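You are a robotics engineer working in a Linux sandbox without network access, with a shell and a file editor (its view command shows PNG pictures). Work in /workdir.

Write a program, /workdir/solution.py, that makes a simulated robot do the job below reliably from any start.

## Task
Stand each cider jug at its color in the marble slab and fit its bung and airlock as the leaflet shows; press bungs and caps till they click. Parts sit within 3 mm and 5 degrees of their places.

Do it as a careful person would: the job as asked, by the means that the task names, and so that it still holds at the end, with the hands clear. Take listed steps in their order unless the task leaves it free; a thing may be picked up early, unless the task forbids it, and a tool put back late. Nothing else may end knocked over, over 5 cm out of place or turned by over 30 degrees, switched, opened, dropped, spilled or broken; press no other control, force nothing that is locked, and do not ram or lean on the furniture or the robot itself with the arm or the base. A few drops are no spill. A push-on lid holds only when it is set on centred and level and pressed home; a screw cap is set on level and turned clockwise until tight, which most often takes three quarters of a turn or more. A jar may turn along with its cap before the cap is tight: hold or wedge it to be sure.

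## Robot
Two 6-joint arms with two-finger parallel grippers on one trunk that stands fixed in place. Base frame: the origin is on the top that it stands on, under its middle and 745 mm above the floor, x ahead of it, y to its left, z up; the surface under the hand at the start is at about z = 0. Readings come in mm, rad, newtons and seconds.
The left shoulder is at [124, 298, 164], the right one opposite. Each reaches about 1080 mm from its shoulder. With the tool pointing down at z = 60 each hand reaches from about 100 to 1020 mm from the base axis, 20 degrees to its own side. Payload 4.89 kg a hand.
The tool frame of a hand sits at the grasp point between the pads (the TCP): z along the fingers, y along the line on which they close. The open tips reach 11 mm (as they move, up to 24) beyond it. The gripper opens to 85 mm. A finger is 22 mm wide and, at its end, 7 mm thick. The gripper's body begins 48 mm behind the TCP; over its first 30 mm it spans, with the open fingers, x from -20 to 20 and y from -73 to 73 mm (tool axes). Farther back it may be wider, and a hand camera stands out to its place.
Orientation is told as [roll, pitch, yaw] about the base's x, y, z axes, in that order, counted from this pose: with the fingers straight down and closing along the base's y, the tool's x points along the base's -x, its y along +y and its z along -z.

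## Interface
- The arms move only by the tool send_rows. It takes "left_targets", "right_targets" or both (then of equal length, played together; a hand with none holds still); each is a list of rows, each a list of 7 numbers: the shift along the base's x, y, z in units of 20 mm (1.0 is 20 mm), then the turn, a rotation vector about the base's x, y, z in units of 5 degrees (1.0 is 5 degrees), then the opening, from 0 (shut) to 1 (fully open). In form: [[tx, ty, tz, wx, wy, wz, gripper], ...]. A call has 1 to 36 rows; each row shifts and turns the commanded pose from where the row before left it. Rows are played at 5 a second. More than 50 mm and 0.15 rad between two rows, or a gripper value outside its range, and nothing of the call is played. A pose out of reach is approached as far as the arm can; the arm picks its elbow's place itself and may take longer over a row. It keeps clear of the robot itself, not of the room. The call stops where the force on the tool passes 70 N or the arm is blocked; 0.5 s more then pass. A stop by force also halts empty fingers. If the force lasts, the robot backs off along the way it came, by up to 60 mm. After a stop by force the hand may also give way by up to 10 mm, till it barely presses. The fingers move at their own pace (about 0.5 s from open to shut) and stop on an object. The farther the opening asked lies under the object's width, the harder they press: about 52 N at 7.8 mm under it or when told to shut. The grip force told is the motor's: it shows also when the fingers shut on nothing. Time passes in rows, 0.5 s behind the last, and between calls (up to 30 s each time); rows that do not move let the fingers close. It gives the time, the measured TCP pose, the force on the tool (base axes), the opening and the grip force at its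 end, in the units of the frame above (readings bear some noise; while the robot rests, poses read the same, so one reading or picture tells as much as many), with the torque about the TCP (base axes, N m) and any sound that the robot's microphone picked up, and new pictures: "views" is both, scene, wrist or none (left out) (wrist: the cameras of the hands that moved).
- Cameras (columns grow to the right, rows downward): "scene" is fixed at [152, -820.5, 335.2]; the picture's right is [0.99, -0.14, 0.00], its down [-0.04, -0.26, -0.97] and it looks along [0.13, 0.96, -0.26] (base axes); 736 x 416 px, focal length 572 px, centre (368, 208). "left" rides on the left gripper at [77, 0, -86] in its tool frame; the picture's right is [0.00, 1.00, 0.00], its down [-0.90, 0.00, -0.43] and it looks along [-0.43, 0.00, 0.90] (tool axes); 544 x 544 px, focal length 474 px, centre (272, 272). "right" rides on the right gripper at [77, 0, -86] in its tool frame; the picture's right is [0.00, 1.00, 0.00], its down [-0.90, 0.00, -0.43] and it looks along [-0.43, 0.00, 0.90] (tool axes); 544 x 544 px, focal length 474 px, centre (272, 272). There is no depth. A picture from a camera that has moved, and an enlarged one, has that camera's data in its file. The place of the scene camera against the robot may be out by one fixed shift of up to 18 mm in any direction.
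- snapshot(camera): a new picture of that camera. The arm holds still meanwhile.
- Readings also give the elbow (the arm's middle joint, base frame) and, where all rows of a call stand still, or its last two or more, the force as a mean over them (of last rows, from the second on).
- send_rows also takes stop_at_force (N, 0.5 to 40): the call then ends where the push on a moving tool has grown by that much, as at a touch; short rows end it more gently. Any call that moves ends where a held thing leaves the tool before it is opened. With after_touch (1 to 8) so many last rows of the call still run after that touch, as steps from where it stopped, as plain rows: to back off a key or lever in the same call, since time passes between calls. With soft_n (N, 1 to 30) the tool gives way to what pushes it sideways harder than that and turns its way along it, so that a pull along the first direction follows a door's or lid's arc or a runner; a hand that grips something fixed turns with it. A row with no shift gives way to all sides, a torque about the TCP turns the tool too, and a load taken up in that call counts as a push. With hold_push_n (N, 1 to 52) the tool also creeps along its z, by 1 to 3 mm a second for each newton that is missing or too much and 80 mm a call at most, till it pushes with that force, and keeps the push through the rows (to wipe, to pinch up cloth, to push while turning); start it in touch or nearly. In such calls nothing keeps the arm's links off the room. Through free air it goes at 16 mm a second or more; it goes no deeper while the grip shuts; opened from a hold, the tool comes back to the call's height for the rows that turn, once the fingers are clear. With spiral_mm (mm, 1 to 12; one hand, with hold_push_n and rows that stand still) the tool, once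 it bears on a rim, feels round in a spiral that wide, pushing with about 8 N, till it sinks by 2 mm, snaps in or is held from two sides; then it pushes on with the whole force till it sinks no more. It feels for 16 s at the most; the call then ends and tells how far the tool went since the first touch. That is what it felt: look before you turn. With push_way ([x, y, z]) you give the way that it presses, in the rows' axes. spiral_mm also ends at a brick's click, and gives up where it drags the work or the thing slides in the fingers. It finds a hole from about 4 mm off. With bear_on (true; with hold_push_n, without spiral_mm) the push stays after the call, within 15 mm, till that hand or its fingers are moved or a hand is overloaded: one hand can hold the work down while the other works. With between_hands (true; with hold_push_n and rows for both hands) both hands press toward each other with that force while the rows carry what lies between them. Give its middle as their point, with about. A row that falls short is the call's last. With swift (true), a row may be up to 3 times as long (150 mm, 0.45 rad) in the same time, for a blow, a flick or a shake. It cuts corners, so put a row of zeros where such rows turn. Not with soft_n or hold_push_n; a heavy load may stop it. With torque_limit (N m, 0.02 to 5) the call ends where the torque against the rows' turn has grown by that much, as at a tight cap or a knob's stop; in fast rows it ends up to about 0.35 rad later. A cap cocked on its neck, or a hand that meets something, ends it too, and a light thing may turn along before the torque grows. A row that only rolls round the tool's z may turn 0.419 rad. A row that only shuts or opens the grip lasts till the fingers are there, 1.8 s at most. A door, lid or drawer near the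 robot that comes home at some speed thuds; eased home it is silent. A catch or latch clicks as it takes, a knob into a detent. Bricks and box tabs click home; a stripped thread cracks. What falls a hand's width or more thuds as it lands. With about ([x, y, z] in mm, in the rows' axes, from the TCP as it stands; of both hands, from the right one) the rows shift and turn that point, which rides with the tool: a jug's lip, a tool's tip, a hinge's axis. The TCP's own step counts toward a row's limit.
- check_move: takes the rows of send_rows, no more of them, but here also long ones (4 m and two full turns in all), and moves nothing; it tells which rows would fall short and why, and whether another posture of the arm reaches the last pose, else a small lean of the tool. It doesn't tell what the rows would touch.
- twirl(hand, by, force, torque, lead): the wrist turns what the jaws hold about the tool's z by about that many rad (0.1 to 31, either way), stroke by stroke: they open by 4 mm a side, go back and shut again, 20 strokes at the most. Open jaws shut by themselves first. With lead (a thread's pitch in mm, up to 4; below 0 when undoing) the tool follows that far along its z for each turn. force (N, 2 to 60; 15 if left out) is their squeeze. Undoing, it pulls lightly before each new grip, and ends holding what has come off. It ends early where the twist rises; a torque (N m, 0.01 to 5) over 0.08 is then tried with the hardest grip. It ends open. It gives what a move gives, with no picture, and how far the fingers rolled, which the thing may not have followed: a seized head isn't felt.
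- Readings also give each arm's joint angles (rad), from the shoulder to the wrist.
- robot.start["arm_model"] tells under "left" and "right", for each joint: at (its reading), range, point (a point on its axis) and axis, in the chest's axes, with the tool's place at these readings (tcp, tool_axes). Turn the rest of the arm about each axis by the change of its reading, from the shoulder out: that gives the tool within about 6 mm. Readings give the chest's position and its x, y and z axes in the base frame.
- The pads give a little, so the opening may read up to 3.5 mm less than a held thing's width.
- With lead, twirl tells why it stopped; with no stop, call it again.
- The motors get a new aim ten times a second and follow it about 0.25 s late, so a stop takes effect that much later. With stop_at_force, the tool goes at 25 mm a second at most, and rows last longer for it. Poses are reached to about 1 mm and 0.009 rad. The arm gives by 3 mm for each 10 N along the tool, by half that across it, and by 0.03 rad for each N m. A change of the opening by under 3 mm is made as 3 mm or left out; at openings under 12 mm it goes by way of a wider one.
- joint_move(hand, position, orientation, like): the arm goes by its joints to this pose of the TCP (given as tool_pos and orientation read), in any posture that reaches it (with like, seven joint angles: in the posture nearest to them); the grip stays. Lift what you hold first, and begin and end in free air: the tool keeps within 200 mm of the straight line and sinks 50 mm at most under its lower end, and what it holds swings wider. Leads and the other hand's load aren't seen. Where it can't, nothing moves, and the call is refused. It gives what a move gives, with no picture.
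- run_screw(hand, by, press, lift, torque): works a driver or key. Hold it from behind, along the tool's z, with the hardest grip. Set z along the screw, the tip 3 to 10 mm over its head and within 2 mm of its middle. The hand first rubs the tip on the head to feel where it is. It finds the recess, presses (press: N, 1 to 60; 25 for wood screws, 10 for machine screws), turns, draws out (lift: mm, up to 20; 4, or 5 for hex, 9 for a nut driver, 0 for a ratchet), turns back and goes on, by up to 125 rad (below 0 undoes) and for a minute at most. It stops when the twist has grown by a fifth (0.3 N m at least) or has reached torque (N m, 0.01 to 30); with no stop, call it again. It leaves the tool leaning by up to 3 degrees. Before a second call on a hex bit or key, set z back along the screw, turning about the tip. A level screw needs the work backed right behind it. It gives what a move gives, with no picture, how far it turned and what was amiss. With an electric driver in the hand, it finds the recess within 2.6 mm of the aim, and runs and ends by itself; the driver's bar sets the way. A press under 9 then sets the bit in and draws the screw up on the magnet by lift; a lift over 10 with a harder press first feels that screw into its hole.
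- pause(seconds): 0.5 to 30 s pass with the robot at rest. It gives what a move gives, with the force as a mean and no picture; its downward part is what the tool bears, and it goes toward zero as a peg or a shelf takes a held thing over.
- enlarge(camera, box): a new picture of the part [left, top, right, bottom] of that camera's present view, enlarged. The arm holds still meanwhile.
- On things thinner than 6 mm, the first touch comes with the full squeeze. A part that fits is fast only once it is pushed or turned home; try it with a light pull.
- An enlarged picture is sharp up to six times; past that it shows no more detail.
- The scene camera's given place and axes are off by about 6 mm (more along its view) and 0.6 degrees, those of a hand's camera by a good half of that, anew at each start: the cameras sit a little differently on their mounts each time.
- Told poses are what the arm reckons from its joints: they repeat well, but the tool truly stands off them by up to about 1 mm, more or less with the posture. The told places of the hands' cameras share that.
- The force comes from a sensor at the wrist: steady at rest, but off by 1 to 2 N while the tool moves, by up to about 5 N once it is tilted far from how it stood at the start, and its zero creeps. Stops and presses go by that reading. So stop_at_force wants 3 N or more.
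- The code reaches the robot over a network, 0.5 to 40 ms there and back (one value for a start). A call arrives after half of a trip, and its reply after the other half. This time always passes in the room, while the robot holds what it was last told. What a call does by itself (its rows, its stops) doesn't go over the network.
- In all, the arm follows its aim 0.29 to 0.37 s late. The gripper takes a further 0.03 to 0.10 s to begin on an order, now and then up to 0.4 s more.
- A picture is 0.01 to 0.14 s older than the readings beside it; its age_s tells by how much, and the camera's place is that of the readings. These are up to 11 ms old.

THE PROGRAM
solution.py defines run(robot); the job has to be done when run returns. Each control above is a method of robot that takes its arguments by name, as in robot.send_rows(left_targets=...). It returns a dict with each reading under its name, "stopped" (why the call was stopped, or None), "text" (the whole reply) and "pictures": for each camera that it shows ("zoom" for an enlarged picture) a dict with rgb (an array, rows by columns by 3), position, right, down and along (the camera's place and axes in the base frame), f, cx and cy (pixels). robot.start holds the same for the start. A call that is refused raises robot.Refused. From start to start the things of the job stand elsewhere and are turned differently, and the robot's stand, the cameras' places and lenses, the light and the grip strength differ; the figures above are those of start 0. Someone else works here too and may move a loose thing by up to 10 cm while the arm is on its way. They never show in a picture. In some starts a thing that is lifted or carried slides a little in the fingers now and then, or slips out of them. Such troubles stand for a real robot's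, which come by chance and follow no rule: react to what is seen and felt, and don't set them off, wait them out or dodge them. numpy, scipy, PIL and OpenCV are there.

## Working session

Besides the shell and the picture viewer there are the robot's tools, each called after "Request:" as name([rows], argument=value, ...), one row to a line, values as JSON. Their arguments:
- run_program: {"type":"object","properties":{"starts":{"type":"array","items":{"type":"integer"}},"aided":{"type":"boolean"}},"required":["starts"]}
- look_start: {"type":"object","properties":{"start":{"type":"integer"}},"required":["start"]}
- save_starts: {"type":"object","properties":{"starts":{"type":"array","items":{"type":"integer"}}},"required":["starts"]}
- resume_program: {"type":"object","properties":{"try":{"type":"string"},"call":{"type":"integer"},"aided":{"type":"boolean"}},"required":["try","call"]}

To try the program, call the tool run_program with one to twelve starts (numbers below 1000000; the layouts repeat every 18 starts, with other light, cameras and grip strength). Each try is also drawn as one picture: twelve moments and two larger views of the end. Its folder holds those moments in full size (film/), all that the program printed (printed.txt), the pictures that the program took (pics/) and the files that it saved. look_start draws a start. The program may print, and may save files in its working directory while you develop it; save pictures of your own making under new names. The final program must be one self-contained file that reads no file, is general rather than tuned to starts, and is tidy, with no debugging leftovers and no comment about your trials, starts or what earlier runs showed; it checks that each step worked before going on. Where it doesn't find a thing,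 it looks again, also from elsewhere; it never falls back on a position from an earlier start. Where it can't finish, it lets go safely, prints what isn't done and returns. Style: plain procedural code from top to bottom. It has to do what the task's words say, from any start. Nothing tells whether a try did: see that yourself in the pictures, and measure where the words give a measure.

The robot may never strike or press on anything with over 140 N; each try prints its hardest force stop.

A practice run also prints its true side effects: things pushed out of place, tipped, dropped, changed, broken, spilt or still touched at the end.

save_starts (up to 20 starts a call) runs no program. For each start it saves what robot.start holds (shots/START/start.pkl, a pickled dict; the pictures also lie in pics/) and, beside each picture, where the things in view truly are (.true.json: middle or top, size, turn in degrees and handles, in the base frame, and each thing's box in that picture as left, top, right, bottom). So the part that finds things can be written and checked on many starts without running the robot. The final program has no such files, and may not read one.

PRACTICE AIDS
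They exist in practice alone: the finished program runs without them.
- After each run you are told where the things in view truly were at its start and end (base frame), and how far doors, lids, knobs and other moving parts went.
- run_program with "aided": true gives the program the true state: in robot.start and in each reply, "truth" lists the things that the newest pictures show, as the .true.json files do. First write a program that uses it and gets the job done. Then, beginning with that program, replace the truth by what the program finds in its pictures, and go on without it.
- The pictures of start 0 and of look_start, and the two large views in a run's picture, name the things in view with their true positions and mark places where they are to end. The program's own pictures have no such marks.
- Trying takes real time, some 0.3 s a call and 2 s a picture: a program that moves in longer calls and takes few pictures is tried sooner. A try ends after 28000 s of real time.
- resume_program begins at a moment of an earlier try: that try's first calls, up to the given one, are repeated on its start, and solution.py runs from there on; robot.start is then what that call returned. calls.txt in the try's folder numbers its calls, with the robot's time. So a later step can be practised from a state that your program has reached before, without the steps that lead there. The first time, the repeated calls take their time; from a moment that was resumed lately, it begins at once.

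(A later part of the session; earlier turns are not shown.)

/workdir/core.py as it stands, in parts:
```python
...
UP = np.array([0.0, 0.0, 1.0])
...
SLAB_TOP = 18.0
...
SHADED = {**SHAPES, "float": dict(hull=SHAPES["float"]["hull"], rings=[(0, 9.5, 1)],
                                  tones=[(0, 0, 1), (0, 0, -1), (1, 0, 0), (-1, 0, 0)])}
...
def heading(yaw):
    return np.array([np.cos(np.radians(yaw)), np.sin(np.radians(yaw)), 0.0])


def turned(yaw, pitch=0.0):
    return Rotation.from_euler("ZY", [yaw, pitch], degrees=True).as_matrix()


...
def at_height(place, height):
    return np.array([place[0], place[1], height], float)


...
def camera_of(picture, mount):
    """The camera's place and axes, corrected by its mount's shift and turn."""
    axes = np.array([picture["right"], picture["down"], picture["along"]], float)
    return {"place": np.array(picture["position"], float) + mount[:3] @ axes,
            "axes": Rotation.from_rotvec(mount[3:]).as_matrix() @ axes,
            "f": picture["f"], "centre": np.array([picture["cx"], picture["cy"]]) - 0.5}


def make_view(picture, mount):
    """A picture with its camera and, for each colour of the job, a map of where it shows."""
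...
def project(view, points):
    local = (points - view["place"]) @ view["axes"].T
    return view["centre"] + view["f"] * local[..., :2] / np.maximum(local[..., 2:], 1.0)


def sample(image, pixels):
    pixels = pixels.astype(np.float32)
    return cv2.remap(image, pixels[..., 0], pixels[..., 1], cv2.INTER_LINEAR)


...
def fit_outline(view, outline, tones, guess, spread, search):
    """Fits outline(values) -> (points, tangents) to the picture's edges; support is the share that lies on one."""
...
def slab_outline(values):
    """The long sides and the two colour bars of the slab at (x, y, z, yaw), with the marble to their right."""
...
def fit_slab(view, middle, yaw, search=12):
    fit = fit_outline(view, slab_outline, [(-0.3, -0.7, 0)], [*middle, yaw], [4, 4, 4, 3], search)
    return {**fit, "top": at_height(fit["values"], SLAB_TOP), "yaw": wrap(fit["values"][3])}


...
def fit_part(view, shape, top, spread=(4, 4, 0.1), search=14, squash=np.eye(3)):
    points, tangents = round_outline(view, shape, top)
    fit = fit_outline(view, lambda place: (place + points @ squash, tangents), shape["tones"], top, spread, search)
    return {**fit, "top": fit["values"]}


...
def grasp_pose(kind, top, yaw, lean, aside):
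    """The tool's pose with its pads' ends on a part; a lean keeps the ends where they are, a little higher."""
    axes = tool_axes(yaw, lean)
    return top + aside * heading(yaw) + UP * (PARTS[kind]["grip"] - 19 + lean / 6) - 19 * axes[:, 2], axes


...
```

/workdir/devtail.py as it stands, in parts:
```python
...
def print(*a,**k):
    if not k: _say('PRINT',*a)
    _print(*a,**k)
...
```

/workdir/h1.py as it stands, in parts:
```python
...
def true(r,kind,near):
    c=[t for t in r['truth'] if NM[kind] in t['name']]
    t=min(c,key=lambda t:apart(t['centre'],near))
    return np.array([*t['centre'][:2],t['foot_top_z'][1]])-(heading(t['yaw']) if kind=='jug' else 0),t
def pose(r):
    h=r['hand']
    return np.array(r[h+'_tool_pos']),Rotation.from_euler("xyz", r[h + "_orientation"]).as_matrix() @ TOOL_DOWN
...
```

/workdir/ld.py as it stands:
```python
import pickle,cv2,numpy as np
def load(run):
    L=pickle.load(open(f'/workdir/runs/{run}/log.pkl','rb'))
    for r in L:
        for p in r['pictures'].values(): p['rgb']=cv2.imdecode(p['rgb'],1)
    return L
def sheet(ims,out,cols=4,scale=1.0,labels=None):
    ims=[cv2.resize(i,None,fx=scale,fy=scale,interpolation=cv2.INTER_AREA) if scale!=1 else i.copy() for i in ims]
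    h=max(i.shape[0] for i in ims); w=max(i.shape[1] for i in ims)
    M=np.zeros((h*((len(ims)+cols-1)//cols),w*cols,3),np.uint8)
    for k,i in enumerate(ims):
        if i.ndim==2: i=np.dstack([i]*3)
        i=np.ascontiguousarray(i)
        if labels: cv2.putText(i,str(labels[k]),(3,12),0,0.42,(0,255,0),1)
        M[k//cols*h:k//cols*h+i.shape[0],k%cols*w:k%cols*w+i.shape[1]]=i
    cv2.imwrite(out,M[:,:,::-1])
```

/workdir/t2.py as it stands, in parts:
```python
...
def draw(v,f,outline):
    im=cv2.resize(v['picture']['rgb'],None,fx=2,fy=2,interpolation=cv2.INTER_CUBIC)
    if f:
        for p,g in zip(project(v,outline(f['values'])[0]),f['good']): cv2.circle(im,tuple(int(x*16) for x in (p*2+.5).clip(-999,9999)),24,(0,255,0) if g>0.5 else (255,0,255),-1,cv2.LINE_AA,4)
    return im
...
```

View /tmp/s.png

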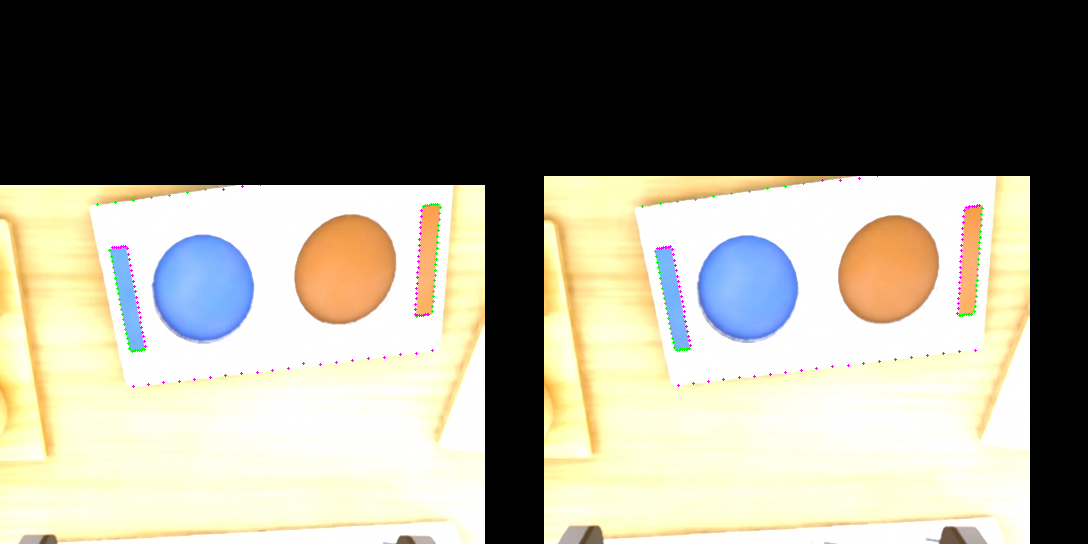

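View /tmp/s2.png

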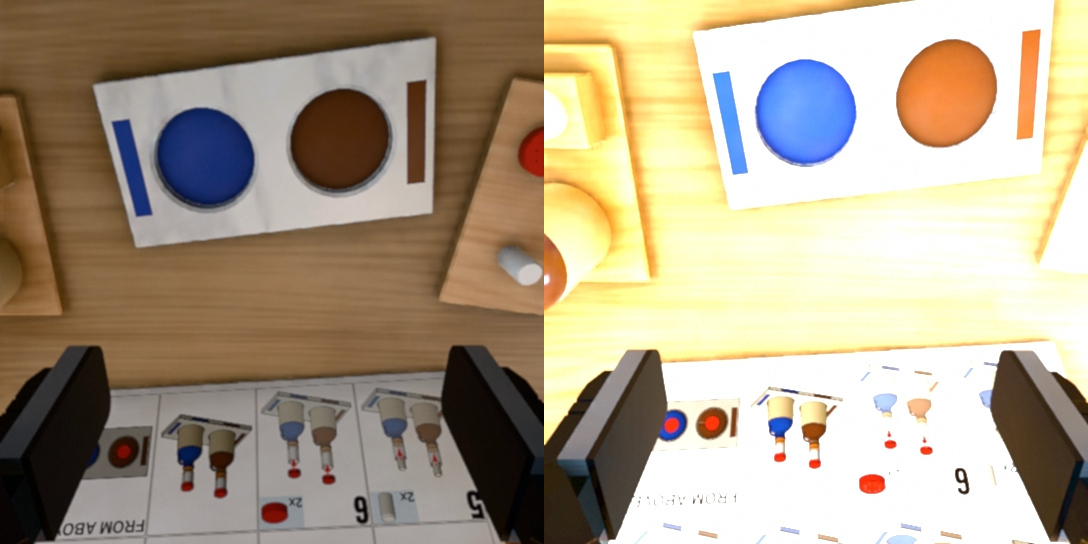

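```bash
cd /workdir; python3 - <<'E'
import glob,os,numpy as np,pickle,cv2
from ld import *
L=load('038_start59')
print([int(np.median(r['pictures']['right']['rgb'][:340])) for r in L if r['hand']=='right'])
del L
for d in sorted(sum([glob.glob('runs/'+a) for a in ('022*','026*','032*','033*','035*','038*')],[])):
    L=pickle.load(open(d+'/log.pkl','rb')); o=[]
    for h in ('left','right'):
        v=[cv2.imdecode(r['pictures'][h]['rgb'],1)[:340] for r in L if r['hand']==h][::8]
        o.append('%3d-%3d clip %.2f'%(min(np.median(x) for x in v),max(np.median(x) for x in v),max((x.max(2)>250).mean() for x in v)))
    print(d[14:],*o,end=' | ')
E
ls shots | wc -l; ls runs/038_start59/pics | head -5
```

```text
[254, 254, 254, 254, 254, 255, 254, 254, 254, 254, 254, 254, 254, 254, 255, 254, 254, 254, 254, 254, 254, 254, 254, 254, 254, 254, 254, 254, 254, 254, 254, 254, 254, 254, 254, 254, 254, 254, 254, 254, 254, 254, 254, 254, 254, 254, 254, 254, 254, 254, 254, 254, 255, 254]
11  94-145 clip 0.10  88-112 clip 0.00 | 13  87-115 clip 0.01  66- 97 clip 0.00 | 14  76-123 clip 0.00  80-100 clip 0.00 | 15 105-147 clip 0.00 112-141 clip 0.10 | 16  85-106 clip 0.00  91-113 clip 0.00 | 17 102-127 clip 0.00 103-129 clip 0.03 | 3 102-108 clip 0.00  75-109 clip 0.00 | 4  95-136 clip 0.01  95-122 clip 0.02 | 18  77-110 clip 0.00  84-104 clip 0.00 | 19  93-115 clip 0.00  97-113 clip 0.01 | 20  81-105 clip 0.00 116-160 clip 0.21 | 23  70- 90 clip 0.00  73- 89 clip 0.00 | 24  96-117 clip 0.01  84-110 clip 0.00 | 25  95-143 clip 0.01  87-108 clip 0.00 | 27 109-142 clip 0.05  92-130 clip 0.08 | 28 105-129 clip 0.00 108-121 clip 0.00 | 30  71-108 clip 0.00  72- 89 clip 0.00 | 34 103-125 clip 0.00 102-123 clip 0.02 | 21  89-112 clip 0.00  81-105 clip 0.00 | 22  82-114 clip 0.00  68- 91 clip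 0.00 | 26  97-126 clip 0.01  93-119 clip 0.01 | 29 100-133 clip 0.05  87-106 clip 0.00 | 31  95-119 clip 0.00  90-105 clip 0.00 | 32  87-125 clip 0.00  93-120 clip 0.00 | 33  74-111 clip 0.00  86-104 clip 0.00 | 35 110-133 clip 0.05  76-111 clip 0.00 | 42  99-125 clip 0.00  74-108 clip 0.00 | 47  80-107 clip 0.00  70- 90 clip 0.00 | 36 109-145 clip 0.01  93-111 clip 0.01 | 40  72-113 clip 0.00  62- 77 clip 0.00 | 37  93-122 clip 0.00  76-105 clip 0.00 | 38  86-104 clip 0.00  79- 99 clip 0.00 | 39  70-118 clip 0.00  63- 94 clip 0.00 | 41 118-147 clip 0.01 101-125 clip 0.01 | 43 104-138 clip 0.05  84-117 clip 0.00 | 44  86-125 clip 0.01  76-112 clip 0.00 | 45 113-155 clip 0.09  94-109 clip 0.00 | 46  81-110 clip 0.00  83-107 clip 0.01 | 48  68-114 clip 0.00 102-143 clip 0.16 | 49  94-130 clip 0.01  74-101 clip 0.00 | 50  87-123 clip 0.00  91-112 clip 0.00 | 51  78-105 clip 0.00  80- 97 clip 0.00 | 52  71- 93 clip 0.00  81- 87 clip 0.00 | 53 115-124 clip 0.00  93-120 clip 0.00 | 54 100-144 clip 0.19  93-117 clip 0.00 | 55  92-118 clip 0.00  75-108 clip 0.00 | 56  99-121 clip 0.00  98-125 clip 0.00 | 57  83-116 clip 0.00  54- 89 clip 0.00 | 58 114-126 clip 0.00  96-113 clip 0.00 | 59  88-133 clip 0.00 254-254 clip 0.95 | 60 109-140 clip 0.02  82-106 clip 0.00 | 61 106-132 clip 0.04 101-117 clip 0.00 | 62  86-114 clip 0.01  67- 91 clip 0.00 | 63  98-128 clip 0.01  85- 98 clip 0.00 | 18
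000_left.json
000_left.png
000_right.json
000_right.png
000_scene.json
```

```bash
cd /workdir; python3 - <<'E'
import cv2
from ld import *
ims=[cv2.imread(f'runs/{r}/pics/000_{c}.png')[:,:,::-1] for r in ('038_start59','036_start41') for c in ('left','right','scene')]
sheet(ims,'/tmp/s.png',3,0.6)
for i in ims: print(i.mean().round(1),np.median(i),np.percentile(i,[90,99]))
E
```

```text
71.5 65.0 [125. 215.]
219.0 254.0 [255. 255.]
86.7 87.0 [153. 189.]
110.9 112.0 [183. 205.]
117.8 128.0 [179. 191.]
113.9 119.0 [188. 240.]
```

View /tmp/s.png

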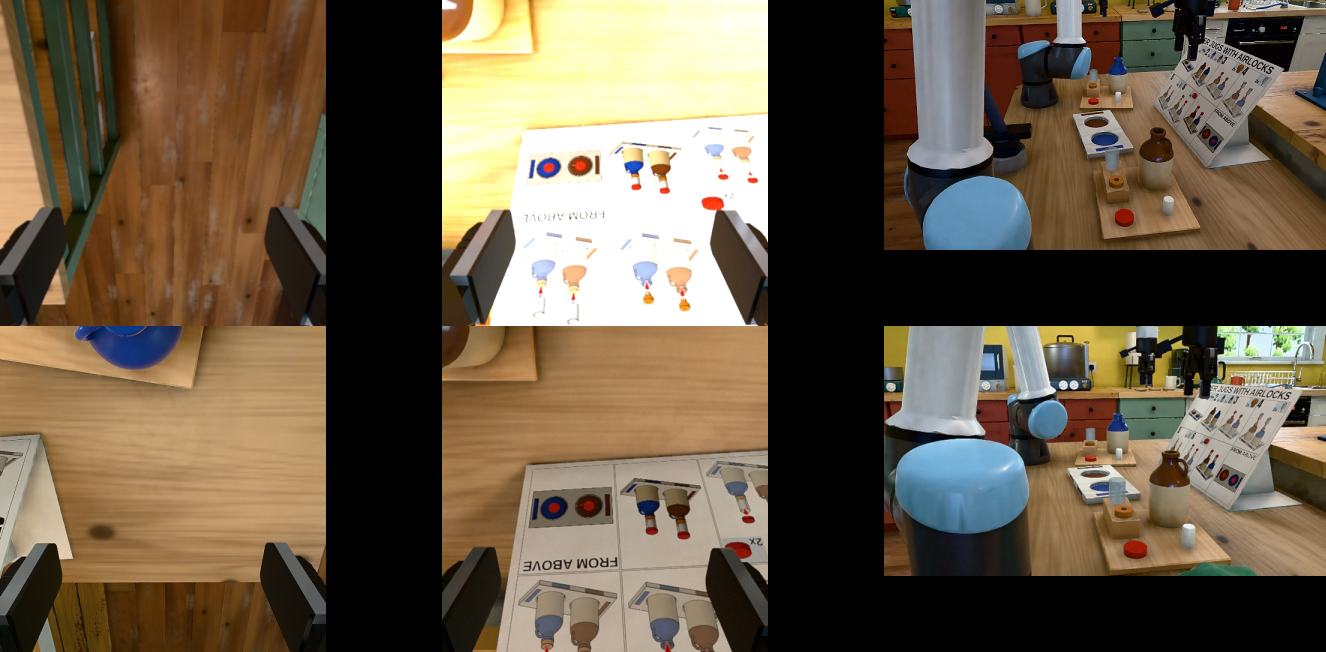

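Request:
save_starts(starts=[59,1000,1001,1002,1003,1004,1005,1006,1007,1008,1009,1010,1011,1012,1013,1014,1015,1016,1017,1018])

```text
shots/59: start.pkl, pics/000_scene.true.json, pics/000_right.true.json, pics/000_left.true.json
shots/1000: start.pkl, pics/000_scene.true.json, pics/000_right.true.json, pics/000_left.true.json
shots/1001: start.pkl, pics/000_scene.true.json, pics/000_right.true.json, pics/000_left.true.json
shots/1002: start.pkl, pics/000_scene.true.json, pics/000_right.true.json, pics/000_left.true.json
shots/1003: start.pkl, pics/000_scene.true.json, pics/000_right.true.json, pics/000_left.true.json
shots/1004: start.pkl, pics/000_scene.true.json, pics/000_right.true.json, pics/000_left.true.json
shots/1005: start.pkl, pics/000_scene.true.json, pics/000_right.true.json, pics/000_left.true.json
shots/1006: start.pkl, pics/000_scene.true.json, pics/000_right.true.json, pics/000_left.true.json
shots/1007: start.pkl, pics/000_scene.true.json, pics/000_right.true.json, pics/000_left.true.json
shots/1008: start.pkl, pics/000_scene.true.json, pics/000_right.true.json, pics/000_left.true.json
shots/1009: start.pkl, pics/000_scene.true.json, pics/000_right.true.json, pics/000_left.true.json
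shots/1010: start.pkl, pics/000_scene.true.json, pics/000_right.true.json, pics/000_left.true.json
shots/1011: start.pkl, pics/000_scene.true.json, pics/000_right.true.json, pics/000_left.true.json
shots/1012: start.pkl, pics/000_scene.true.json, pics/000_right.true.json, pics/000_left.true.json
shots/1013: start.pkl, pics/000_scene.true.json, pics/000_right.true.json, pics/000_left.true.json
shots/1014: start.pkl, pics/000_scene.true.json, pics/000_right.true.json, pics/000_left.true.json
shots/1015: start.pkl, pics/000_scene.true.json, pics/000_right.true.json, pics/000_left.true.json
shots/1016: start.pkl, pics/000_scene.true.json, pics/000_right.true.json, pics/000_left.true.json
shots/1017: start.pkl, pics/000_scene.true.json, pics/000_right.true.json, pics/000_left.true.json
shots/1018: start.pkl, pics/000_scene.true.json, pics/000_right.true.json, pics/000_left.true.json
```

```bash
cd /workdir; cat > expo.py <<'E'
import cv2,glob,numpy as np,sys
for d in sorted(glob.glob('shots/*'),key=lambda d:int(d[6:])):
    if int(d[6:])<int(sys.argv[1]): continue
    ims=[cv2.imread(f'{d}/pics/000_{c}.png') for c in ('left','right','scene')]
    print(d[6:],[int(np.median(i)) for i in ims],'***' if max(np.median(i) for i in ims)>180 or min(np.median(i) for i in ims)<35 else '',end=' | ')
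E
python3 expo.py 0
```

```text
0 [91, 82, 91]  | 1 [77, 115, 78]  | 2 [109, 130, 98]  | 3 [84, 116, 100]  | 4 [75, 116, 107]  | 5 [67, 114, 68]  | 6 [123, 112, 90]  | 7 [88, 131, 96]  | 8 [70, 125, 68]  | 9 [86, 102, 108]  | 10 [84, 111, 71]  | 11 [65, 111, 99]  | 12 [80, 117, 87]  | 13 [71, 99, 76]  | 14 [89, 109, 84]  | 15 [96, 139, 92]  | 16 [72, 124, 80]  | 17 [83, 132, 97]  | 59 [65, 254, 87] *** | 1000 [75, 118, 91]  | 1001 [70, 96, 78]  | 1002 [96, 98, 113]  | 1003 [65, 82, 77]  | 1004 [80, 124, 80]  | 1005 [68, 114, 70]  | 1006 [103, 105, 72]  | 1007 [69, 111, 79]  | 1008 [105, 112, 99]  | 1009 [71, 128, 86]  | 1010 [73, 98, 88]  | 1011 [73, 88, 70]  | 1012 [69, 103, 105]  | 1013 [88, 127, 96]  | 1014 [96, 100, 66]  | 1015 [58, 108, 107]  | 1016 [67, 105, 73]  | 1017 [64, 104, 88]  | 1018 [82, 104, 81]  | 
```

Request:
save_starts(starts=[1019,1020,1021,1022,1023,1024,1025,1026,1027,1028,1029,1030,1031,1032,1033,1034,1035,1036,1037,1038])

```text
shots/1019: start.pkl, pics/000_scene.true.json, pics/000_right.true.json, pics/000_left.true.json
shots/1020: start.pkl, pics/000_scene.true.json, pics/000_right.true.json, pics/000_left.true.json
shots/1021: start.pkl, pics/000_scene.true.json, pics/000_right.true.json, pics/000_left.true.json
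shots/1022: start.pkl, pics/000_scene.true.json, pics/000_right.true.json, pics/000_left.true.json
shots/1023: start.pkl, pics/000_scene.true.json, pics/000_right.true.json, pics/000_left.true.json
shots/1024: start.pkl, pics/000_scene.true.json, pics/000_right.true.json, pics/000_left.true.json
shots/1025: start.pkl, pics/000_scene.true.json, pics/000_right.true.json, pics/000_left.true.json
shots/1026: start.pkl, pics/000_scene.true.json, pics/000_right.true.json, pics/000_left.true.json
shots/1027: start.pkl, pics/000_scene.true.json, pics/000_right.true.json, pics/000_left.true.json
shots/1028: start.pkl, pics/000_scene.true.json, pics/000_right.true.json, pics/000_left.true.json
shots/1029: start.pkl, pics/000_scene.true.json, pics/000_right.true.json, pics/000_left.true.json
shots/1030: start.pkl, pics/000_scene.true.json, pics/000_right.true.json, pics/000_left.true.json
shots/1031: start.pkl, pics/000_scene.true.json, pics/000_right.true.json, pics/000_left.true.json
shots/1032: start.pkl, pics/000_scene.true.json, pics/000_right.true.json, pics/000_left.true.json
shots/1033: start.pkl, pics/000_scene.true.json, pics/000_right.true.json, pics/000_left.true.json
shots/1034: start.pkl, pics/000_scene.true.json, pics/000_right.true.json, pics/000_left.true.json
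shots/1035: start.pkl, pics/000_scene.true.json, pics/000_right.true.json, pics/000_left.true.json
shots/1036: start.pkl, pics/000_scene.true.json, pics/000_right.true.json, pics/000_left.true.json
shots/1037: start.pkl, pics/000_scene.true.json, pics/000_right.true.json, pics/000_left.true.json
shots/1038: start.pkl, pics/000_scene.true.json, pics/000_right.true.json, pics/000_left.true.json
```

Request:
save_starts(starts=[1039,1040,1041,1042,1043,1044,1045,1046,1047,1048,1049,1050,1051,1052,1053,1054,1055,1056,1057,1058])

```text
shots/1039: start.pkl, pics/000_scene.true.json, pics/000_right.true.json, pics/000_left.true.json
shots/1040: start.pkl, pics/000_scene.true.json, pics/000_right.true.json, pics/000_left.true.json
shots/1041: start.pkl, pics/000_scene.true.json, pics/000_right.true.json, pics/000_left.true.json
shots/1042: start.pkl, pics/000_scene.true.json, pics/000_right.true.json, pics/000_left.true.json
shots/1043: start.pkl, pics/000_scene.true.json, pics/000_right.true.json, pics/000_left.true.json
shots/1044: start.pkl, pics/000_scene.true.json, pics/000_right.true.json, pics/000_left.true.json
shots/1045: start.pkl, pics/000_scene.true.json, pics/000_right.true.json, pics/000_left.true.json
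shots/1046: start.pkl, pics/000_scene.true.json, pics/000_right.true.json, pics/000_left.true.json
shots/1047: start.pkl, pics/000_scene.true.json, pics/000_right.true.json, pics/000_left.true.json
shots/1048: start.pkl, pics/000_scene.true.json, pics/000_right.true.json, pics/000_left.true.json
shots/1049: start.pkl, pics/000_scene.true.json, pics/000_right.true.json, pics/000_left.true.json
shots/1050: start.pkl, pics/000_scene.true.json, pics/000_right.true.json, pics/000_left.true.json
shots/1051: start.pkl, pics/000_scene.true.json, pics/000_right.true.json, pics/000_left.true.json
shots/1052: start.pkl, pics/000_scene.true.json, pics/000_right.true.json, pics/000_left.true.json
shots/1053: start.pkl, pics/000_scene.true.json, pics/000_right.true.json, pics/000_left.true.json
shots/1054: start.pkl, pics/000_scene.true.json, pics/000_right.true.json, pics/000_left.true.json
shots/1055: start.pkl, pics/000_scene.true.json, pics/000_right.true.json, pics/000_left.true.json
shots/1056: start.pkl, pics/000_scene.true.json, pics/000_right.true.json, pics/000_left.true.json
shots/1057: start.pkl, pics/000_scene.true.json, pics/000_right.true.json, pics/000_left.true.json
shots/1058: start.pkl, pics/000_scene.true.json, pics/000_right.true.json, pics/000_left.true.json
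```

Request:
save_starts(starts=[1059,1060,1061,1062,1063,1064,1065,1066,1067,1068,1069,1070,1071,1072,1073,1074,1075,1076,1077,1078])

```text
shots/1059: start.pkl, pics/000_scene.true.json, pics/000_right.true.json, pics/000_left.true.json
shots/1060: start.pkl, pics/000_scene.true.json, pics/000_right.true.json, pics/000_left.true.json
shots/1061: start.pkl, pics/000_scene.true.json, pics/000_right.true.json, pics/000_left.true.json
shots/1062: start.pkl, pics/000_scene.true.json, pics/000_right.true.json, pics/000_left.true.json
shots/1063: start.pkl, pics/000_scene.true.json, pics/000_right.true.json, pics/000_left.true.json
shots/1064: start.pkl, pics/000_scene.true.json, pics/000_right.true.json, pics/000_left.true.json
shots/1065: start.pkl, pics/000_scene.true.json, pics/000_right.true.json, pics/000_left.true.json
shots/1066: start.pkl, pics/000_scene.true.json, pics/000_right.true.json, pics/000_left.true.json
shots/1067: start.pkl, pics/000_scene.true.json, pics/000_right.true.json, pics/000_left.true.json
shots/1068: start.pkl, pics/000_scene.true.json, pics/000_right.true.json, pics/000_left.true.json
shots/1069: start.pkl, pics/000_scene.true.json, pics/000_right.true.json, pics/000_left.true.json
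shots/1070: start.pkl, pics/000_scene.true.json, pics/000_right.true.json, pics/000_left.true.json
shots/1071: start.pkl, pics/000_scene.true.json, pics/000_right.true.json, pics/000_left.true.json
shots/1072: start.pkl, pics/000_scene.true.json, pics/000_right.true.json, pics/000_left.true.json
shots/1073: start.pkl, pics/000_scene.true.json, pics/000_right.true.json, pics/000_left.true.json
shots/1074: start.pkl, pics/000_scene.true.json, pics/000_right.true.json, pics/000_left.true.json
shots/1075: start.pkl, pics/000_scene.true.json, pics/000_right.true.json, pics/000_left.true.json
shots/1076: start.pkl, pics/000_scene.true.json, pics/000_right.true.json, pics/000_left.true.json
shots/1077: start.pkl, pics/000_scene.true.json, pics/000_right.true.json, pics/000_left.true.json
shots/1078: start.pkl, pics/000_scene.true.json, pics/000_right.true.json, pics/000_left.true.json
```

```bash
cd /workdir; python3 expo.py 1019 | tr '|' '\n' | grep -F '***'; python3 expo.py 1019 | tr '|' '\n' | wc -l; sed -n 30,42p runs/038_start53/out.txt | cut -c1-150; grep -E "jug in the slab|bung in the slab" runs/038_start53/out.txt | cut -c1-120
```

```text
60
[112] #26 seek slab [271.4, 130.6, 18.0] sup 0.80 err [0.4, 1.6, 0.0] tyaw -71.0 tilt 0 -71.6
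[117] handle -72.1 err [0.1, -1.1, 0.1] tyaw -71.0 tilt 0
[117] #27 hold: slide [-1.2, 0.3, 0.5] turn [0.0, 0.0, 0.5] sup 0.63 w 34.0 err [0.2, -1.1, 0.1] tyaw -71.0 tilt 0
[121]   guard 6 stopped off [0.3, -0.2, 4.6] F [-0.2, 0.0, -4.9]
[126] #28 seek jug in the slab [254.1, 185.0, 148.0] sup 0.59 err [-0.6, 2.0, -0.0] tyaw -71.0 tilt 0 
[126] #28 close [0.1, -0.3, -0.0] sup 0.57 err [-0.5, 1.7, -0.0] tyaw -71.0 tilt 0
[127] #29 seek jug in the slab [254.7, 184.7, 148.0] sup 0.64 err [0.0, 1.8, -0.0] tyaw -71.0 tilt 0 
[127] handle -72.3 err [0.0, 1.8, 0.0] tyaw -71.0 tilt 0
[127] slab yaw -71.8 sup 0.71
[131] ===== left bung call 114
[134] #31 seek bung [271.3, 415.7, 60.0] sup 0.70 err [1.3, 0.7, -0.0] tyaw -90.0 tilt 0 
[134] grasp [45, 0, 0] facing -89.7
[140] #32 close [0.4, 0.2, 0.0] sup 0.62 err [1.8, 0.9, 0.0] tyaw -90.0 tilt 0
[88] #22 seek jug in the slab [289.4, 79.5, 148.0] sup 0.73 err [0.8, 1.6, 0.0] tyaw -72.0 tilt 0 
[89] #23 seek jug in the slab [289.5, 79.2, 148.0] sup 0.81 err [0.9, 1.2, 0.0] tyaw -72.0 tilt 0 
[126] #28 seek jug in the slab [254.1, 185.0, 148.0] sup 0.59 err [-0.6, 2.0, -0.0] tyaw -71.0 tilt 0 
[127] #29 seek jug in the slab [254.7, 184.7, 148.0] sup 0.64 err [0.0, 1.8, -0.0] tyaw -71.0 tilt 0 
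[150] #33 seek jug in the slab [290.6, 78.3, 148.0] sup 0.78 err [1.9, 0.4, 0.0] tyaw -72.0 tilt 0 
[179] #35 seek bung in the slab [289.6, 78.9, 160.0] sup 0.89 err [0.6, 0.9, 0.0] tyaw -72.0 tilt 0 
[202] #39 seek jug in the slab [255.7, 184.6, 148.0] sup 0.66 err [1.0, 1.7, -0.0] tyaw -71.0 tilt 0 
[232] #41 seek bung in the slab [254.6, 184.3, 160.0] sup 0.85 err [-0.4, 1.3, 0.0] tyaw -72.0 tilt 0 
[244] #42 seek bung in the slab [253.3, 184.2, 160.0] sup 0.86 err [-0.7, 0.2, 0.0] tyaw -74.0 tilt 0 
[266] #45 seek bung in the slab [290.4, 78.6, 160.0] sup 0.88 err [1.4, 0.6, 0.0] tyaw -72.0 tilt 0 
[299] #50 seek bung in the slab [253.6, 184.6, 160.0] sup 0.87 err [-0.4, 0.6, 0.0] tyaw -74.0 tilt 0 
```

```bash
cd /workdir
cat > jset.py <<'E'
# small cache of the pictures that matter for standing the jugs
import glob,os,pickle
S={}
for d in sorted(sum([glob.glob('runs/'+a) for a in ('026*','032*','035*','036*','038*')],[])):
    L=pickle.load(open(d+'/log.pkl','rb'))
    for h in ('left','right'):
        R=[r for r in L if r['hand']==h]
        hold=[r for r in R if r['tag'].startswith('jug measure_hold')]
        if not hold: continue
        S[d[5:],h]=dict(cal=[r for r in R if 'calibrate' in r['tag']][-6:],seat=[r for r in R if r['tag'].startswith('jug') and 'locate_seat' in r['tag']][-1],hold=hold[-1],
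            after=[r for r in R if r['tag'].startswith('jug') and 'align' in r['tag']][0],mount=R[-1]['mount'])
pickle.dump(S,open('jset.pkl','wb')); print(len(S))
E
python3 jset.py; cat > j1.py <<'E'
from h1 import *
S=pickle.load(open('jset.pkl','rb'))
def V(r,m):
    p=dict(r['pictures'][r['hand']]); p['rgb']=cv2.imdecode(p['rgb'],1); return make_view(p,m)
if __name__=='__main__':
    ims=[V(S['038_start53',h][k],S['038_start53',h]['mount'])['picture']['rgb'] for h in ('left','right') for k in ('seat','hold','after')]
    sheet(ims,'/tmp/s.png',3,0.8)
    E=[]
    for (run,h),s in S.items():
        r=s['after']; p,_=pose(r); sl,t=true(r,'slab',p); rec=sl+55*heading(t['yaw'])*(1 if h=='left' else -1); j,_=true(r,'jug',rec)
        E.append([*((j-rec)@turned(t['yaw']))[:2],h=='left'])
    E=np.array(E)
    for l in (1,0):
        e=E[E[:,2]==l,:2]; print(l,e.mean(0).round(2),e.std(0).round(2),np.sort(np.hypot(*e.T))[-8:].round(1))
E
python3 j1.py
```

```text
75
1 [-0.67 -0.04] [0.52 0.98] [1.4 1.6 1.7 1.9 1.9 2.2 2.4 2.5]
0 [-0.21  0.07] [0.74 1.02] [1.5 1.6 1.7 1.8 2.2 2.2 2.3 2.5]
```

View /tmp/s.png

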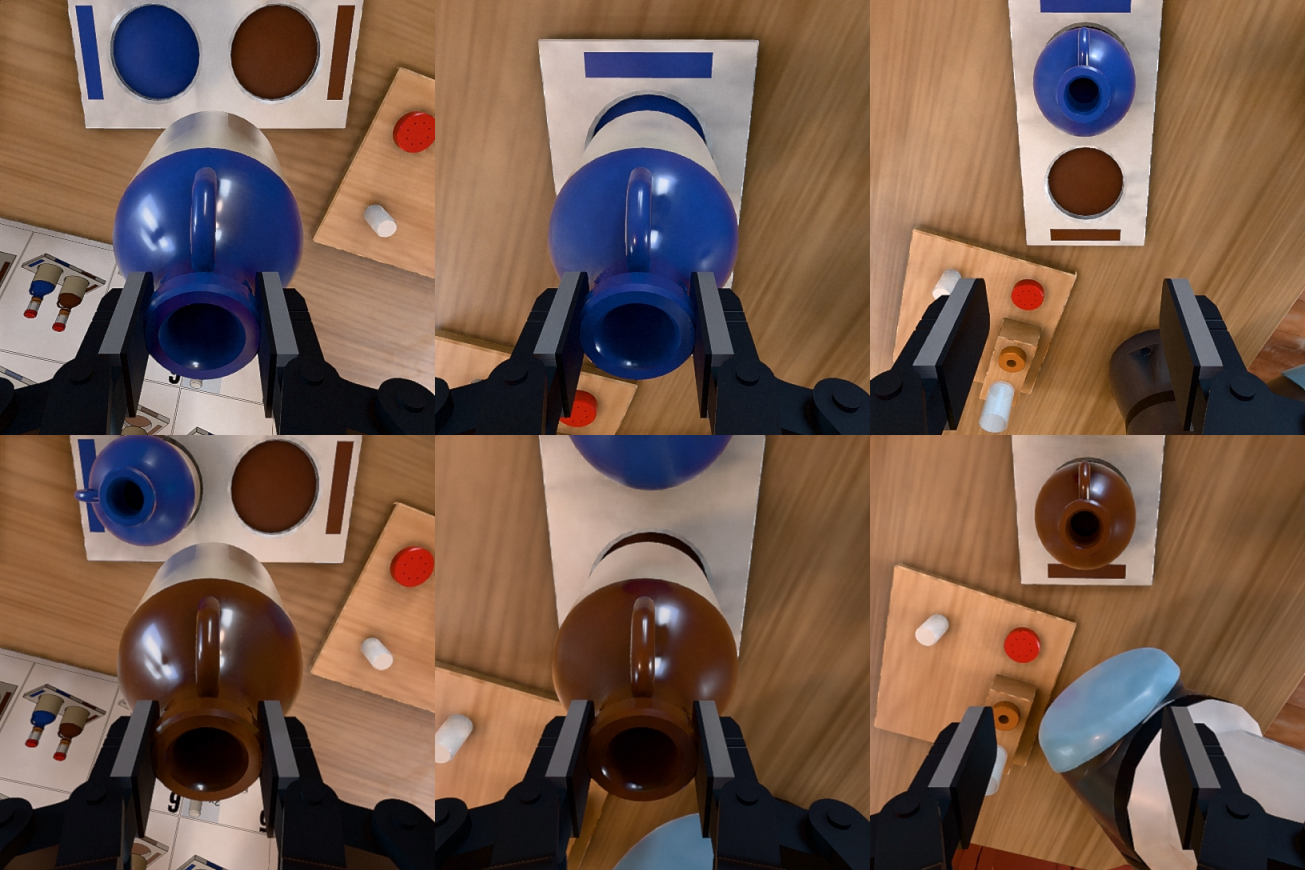

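```bash
cd /workdir; cat > j2.py <<'E'
from j1 import *
import collections
R=collections.defaultdict(list)
def cal_pose(s,mount):
    sl,t=true(s['hold'],'slab',[300,80]); sg=[]
    for r in s['cal']:
        v=V(r,mount); sg.append((v['picture'],fit_slab(v,sl,t['yaw'])))
    def misses(u):
        points = slab_outline([*u[:2], SLAB_TOP + 0.8, u[2]])[0]
        return np.concatenate([((project(camera_of(p, mount), points) - f["edges"]) * f["normals"]).sum(axis=1) * f["good"] for p, f in sg])
    x=least_squares(misses,[*sl[:2],t['yaw']]).x
    return {'top':at_height(x,18),'yaw':x[2]}
out={}
for (run,h),s in S.items():
    m=s['mount']; sg=1 if h=='left' else -1; r=s['hold']; p,ax=pose(r)
    try: sl,t=true(r,'slab',p)
    except ValueError: continue
    rec=lambda f:f['top']+55*heading(f['yaw'])*sg
    A=fit_slab(V(s['seat'],m),sl,t['yaw']); B=cal_pose(s,m); v=V(r,m)
    yaw=np.degrees(np.arctan2(-ax[0,1],ax[1,1]))
    arm=SimpleNamespace(hand=h,reply=r); 
    exp=p-grasp_pose('jug',np.zeros(3),yaw,0,0)[0]
    f=max([fit_part(v,SHADED['jug'],exp+z*UP,(2,2,2),8) for z in (0,-3,3,-6,6,-9,9)],key=lambda f:f['support'])
    j,_=true(r,'jug',p)
    out[run,h]=dict(A=A,B=B,hold=f['top'],j=j,true=sl+55*heading(t['yaw'])*sg,yaw=t['yaw'],sl=sl)
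pickle.dump(out,open('j2.pkl','wb'))
E
time python3 j2.py; cat > j3.py <<'E'
from j1 import *
import collections
O=pickle.load(open('j2.pkl','rb')); R=collections.defaultdict(list)
for (run,h),o in O.items():
    s=S[run,h]; sg=1 if h=='left' else -1; v=V(s['hold'],s['mount'])
    rec=lambda f:f['top']+55*heading(f['yaw'])*sg
    A=o['A']; he=o['hold']-o['j']
    E={'A':rec(A),'B':rec(o['B']),'AB':(rec(A)+rec(o['B']))/2}
    for nm,sp in (('C',[4,4,4,3]),('C1',[.3,.3,.1,.2]),('C2',[1,1,1,.5])):
        c=fit_outline(v,slab_outline,[(-0.3,-0.7,0)],[*A['top'][:2],18.8,A['yaw']],sp,6)
        E[nm]=rec({'top':at_height(c['values'],18),'yaw':c['values'][3]}); R['sup'+nm,h].append([c['support'],0])
    for k,e in E.items():
        R[k,h].append(((e-o['true']-he)@turned(o['yaw']))[:2]); R[k+' alone',h].append(((e-o['true'])@turned(o['yaw']))[:2])
    R['hold',h].append((he@turned(o['yaw']))[:2])
for k,v in sorted(R.items()):
    v=np.array(v); print(k,len(v),v.mean(0).round(2),v.std(0).round(2),np.sort(np.hypot(*v.T))[[0,-3,-2,-1]].round(2))
E
python3 j3.py
```

```text
('A', 'left') 38 [-0.75  0.12] [0.7  0.94] [0.32 2.46 3.55 3.77]
('A', 'right') 37 [-0.52  0.04] [0.8  0.85] [0.08 2.07 3.05 3.42]
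('A alone', 'left') 38 [-0.22  0.24] [0.86 0.85] [0.11 2.15 2.24 2.8 ]
('A alone', 'right') 37 [-0.02 -0.17] [0.72 0.75] [0.1  1.86 2.02 2.26]
('AB', 'left') 38 [-0.69  0.04] [0.53 0.87] [0.31 1.98 2.7  3.16]
('AB', 'right') 37 [-0.47 -0.  ] [0.64 0.79] [0.19 1.89 2.47 2.85]
('AB alone', 'left') 38 [-0.15  0.16] [0.78 0.78] [0.09 1.65 1.89 2.05]
('AB alone', 'right') 37 [ 0.03 -0.22] [0.61 0.7 ] [0.21 1.56 1.79 1.83]
('B', 'left') 38 [-0.62 -0.05] [0.47 0.83] [0.15 1.73 1.95 2.94]
('B', 'right') 37 [-0.42 -0.05] [0.56 0.74] [0.23 1.65 2.08 2.65]
('B alone', 'left') 38 [-0.09  0.07] [0.79 0.75] [0.11 1.56 1.6  1.82]
('B alone', 'right') 37 [ 0.08 -0.26] [0.6  0.66] [0.13 1.56 1.65 1.72]
('C', 'left') 38 [-0.38 -0.04] [0.39 0.62] [0.09 1.48 1.73 1.75]
('C', 'right') 37 [ 0.54 -0.  ] [2.27 0.68] [0.18 4.37 4.77 5.14]
('C alone', 'left') 38 [0.15 0.08] [0.82 0.72] [0.12 1.8  1.85 1.86]
('C alone', 'right') 37 [ 1.05 -0.21] [2.27 0.56] [0.26 4.46 5.07 5.56]
('C1', 'left') 38 [-0.37  0.01] [0.41 0.72] [0.09 1.59 2.17 2.21]
('C1', 'right') 37 [-0.53  0.02] [0.81 0.86] [0.12 2.   2.98 3.33]
('C1 alone', 'left') 38 [0.16 0.13] [0.81 0.74] [0.11 1.87 1.9  1.99]
('C1 alone', 'right') 37 [-0.02 -0.19] [0.72 0.76] [0.16 1.93 1.98 2.02]
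('C2', 'left') 38 [-0.36 -0.04] [0.4  0.62] [0.05 1.5  1.73 1.76]
('C2', 'right') 37 [-0.48 -0.01] [0.86 0.69] [0.2  1.88 2.61 3.01]
('C2 alone', 'left') 38 [0.18 0.08] [0.83 0.72] [0.12 1.86 1.87 1.92]
('C2 alone', 'right') 37 [ 0.03 -0.22] [0.81 0.58] [0.14 1.64 1.79 2.  ]
('hold', 'left') 38 [0.54 0.12] [0.82 0.81] [0.32 2.2  2.22 2.36]
('hold', 'right') 37 [ 0.51 -0.21] [0.58 0.56] [0.09 1.52 1.64 1.69]
('supC', 'left') 38 [0.55 0.  ] [0.06 0.  ] [0.44 0.64 0.66 0.7 ]
('supC', 'right') 37 [0.25 0.  ] [0.03 0.  ] [0.21 0.29 0.3  0.32]
('supC1', 'left') 38 [0.51 0.  ] [0.07 0.  ] [0.39 0.65 0.66 0.67]
('supC1', 'right') 37 [0.14 0.  ] [0.03 0.  ] [0.09 0.19 0.2  0.21]
('supC2', 'left') 38 [0.53 0.  ] [0.07 0.  ] [0.42 0.65 0.65 0.7 ]
('supC2', 'right') 37 [0.24 0.  ] [0.03 0.  ] [0.18 0.27 0.27 0.28]
real	0m30.793s
user	0m54.753s
sys	0m0.682s
```

```bash
cd /workdir; cat > j4.py <<'E'
from j1 import *
import collections
O=pickle.load(open('j2.pkl','rb')); R=collections.defaultdict(list); ims=[]
for (run,h),o in O.items():
    s=S[run,h]; sg=1 if h=='left' else -1; v=V(s['hold'],s['mount'])
    rec=lambda f:f['top']+55*heading(f['yaw'])*sg
    A=o['A']; he=o['hold']-o['j']
    for r in (41,42,43,44):
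        f=fit_part(v,dict(hull=[(-2,r)],rings=[],tones=[(-0.3,-0.7,0)]),rec(A),search=6)
        R['ring%d'%r,h].append([*((f['top']-o['true']-he)@turned(o['yaw']))[:2],f['support']])
        if r==43 and len(ims)<8 and run.startswith('038'): ims.append(draw(v,f,1,150))
sheet(ims,'/tmp/s.png',4)
for k,v in sorted(R.items()):
    v=np.array(v); print(k,len(v),v.mean(0).round(2),v.std(0).round(2),np.sort(np.hypot(*v.T[:2]))[[0,-3,-2,-1]].round(2),v[:,2].min().round(2))
E
python3 j4.py
```

```text
('ring41', 'left') 38 [ 0.71 -0.04  0.41] [0.4  0.66 0.02] [0.12 1.64 1.74 2.11] 0.36
('ring41', 'right') 37 [-1.04  0.02  0.36] [0.49 0.67 0.03] [0.36 1.98 2.16 2.69] 0.28
('ring42', 'left') 38 [-0.44 -0.05  0.36] [0.41 0.65 0.02] [0.08 1.43 1.68 1.73] 0.32
('ring42', 'right') 37 [-2.2   0.07  0.36] [0.49 0.7  0.02] [1.54 3.13 3.28 3.77] 0.3
('ring43', 'left') 38 [-1.05  0.95  0.29] [0.6  0.98 0.03] [0.5  2.59 2.76 3.55] 0.23
('ring43', 'right') 37 [-3.13  0.31  0.3 ] [0.81 0.91 0.03] [0.59 4.18 4.4  4.87] 0.25
('ring44', 'left') 38 [-1.76  1.22  0.31] [1.05 0.83 0.05] [0.55 3.43 3.71 3.81] 0.26
('ring44', 'right') 37 [-3.29  1.27  0.31] [1.28 0.93 0.06] [0.57 4.96 5.09 5.85] 0.17
```

View /tmp/s.png

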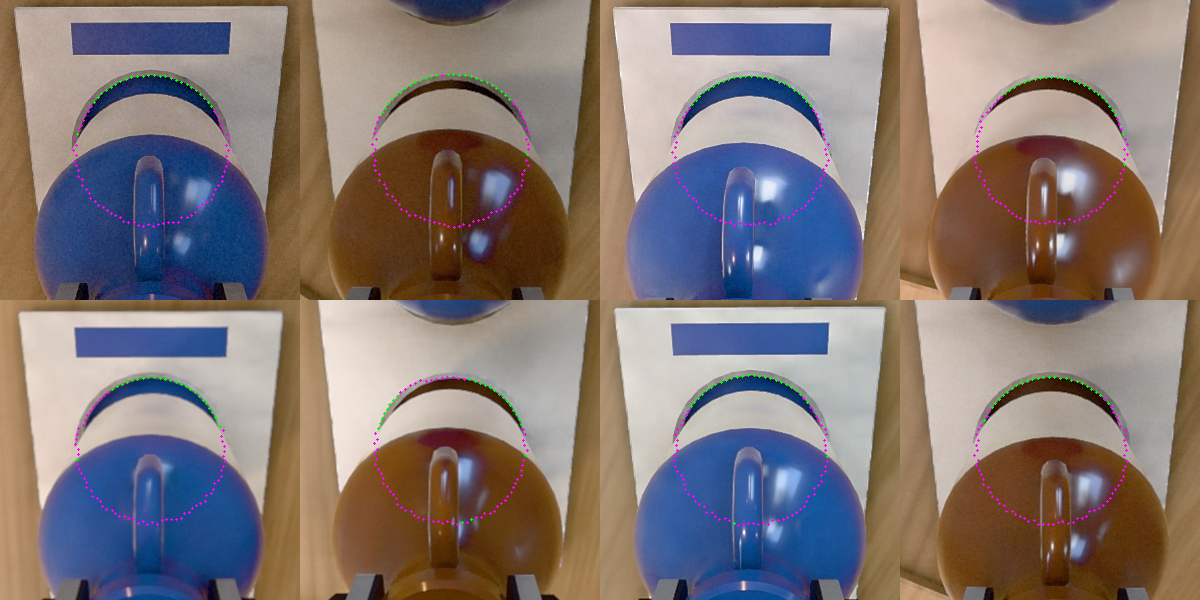

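```bash
cd /workdir; cat > j5.py <<'E'
from j1 import *
O=pickle.load(open('j2.pkl','rb'))
# rectified mean picture at z=18 over many calibration views, seen from each of 3 sides
acc={}
for (run,h),o in list(O.items())[::2]:
    s=S[run,h]
    for k,r in enumerate(s['cal']):
        if k not in (2,3,4): continue
        v=V(r,s['mount']); f=fit_slab(v,o['sl'],o['yaw'])
        for glaze,sg in (('blue',1),('brown',-1)):
            c=f['values'][:3]+sg*55*heading(f['yaw']); eye=v['place']-c
            for a in range(0,360,15):
                d=heading(f['yaw']+a); rr=np.arange(36,50,0.1)
                px=project(v,c+rr[:,None]*d)
                if px.min()<3 or px.max()>540 or px[:,1].max()>340 or eye@d<50: continue
                g=sample(v['rgb'],px[None])[0]@[.3,.7,0]; i=np.argmax(g[4:]-g[:-4])+2
                acc.setdefault((glaze,a),[]).append(rr[i])
for gl in ('blue','brown'): print(gl,[(a,round(float(np.median(v)),1),len(v)) for (g,a),v in sorted(acc.items()) if g==gl and len(v)>3])
E
python3 j5.py; cat start0/pics/000_scene.json | head -c 1500
```

```text
blue [(75, 41.5, 8), (90, 41.5, 29), (105, 41.6, 35), (120, 41.5, 36), (135, 41.2, 52), (150, 41.1, 68), (165, 41.2, 72), (180, 41.3, 72), (195, 41.2, 74), (210, 41.1, 72), (225, 41.3, 60), (240, 41.3, 65), (255, 41.4, 67), (270, 41.6, 45), (285, 41.7, 31), (300, 41.8, 6)]
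brown [(0, 41.2, 42), (15, 40.9, 45), (30, 40.8, 41), (45, 40.9, 23), (60, 41.0, 29), (75, 41.3, 31), (90, 41.5, 29), (105, 41.7, 27), (120, 41.6, 13), (255, 41.6, 15), (270, 41.5, 45), (285, 41.5, 48), (300, 41.4, 46), (315, 41.4, 44), (330, 41.3, 45), (345, 41.3, 42)]
{"position": [152.0, -820.5, 335.2], "right": [0.9903, -0.1388, 0.0], "down": [-0.0359, -0.2559, -0.966], "along": [0.1341, 0.9567, -0.2584], "f": 571.5, "cx": 368.0, "cy": 208.0, "age_s": 0.091}
```

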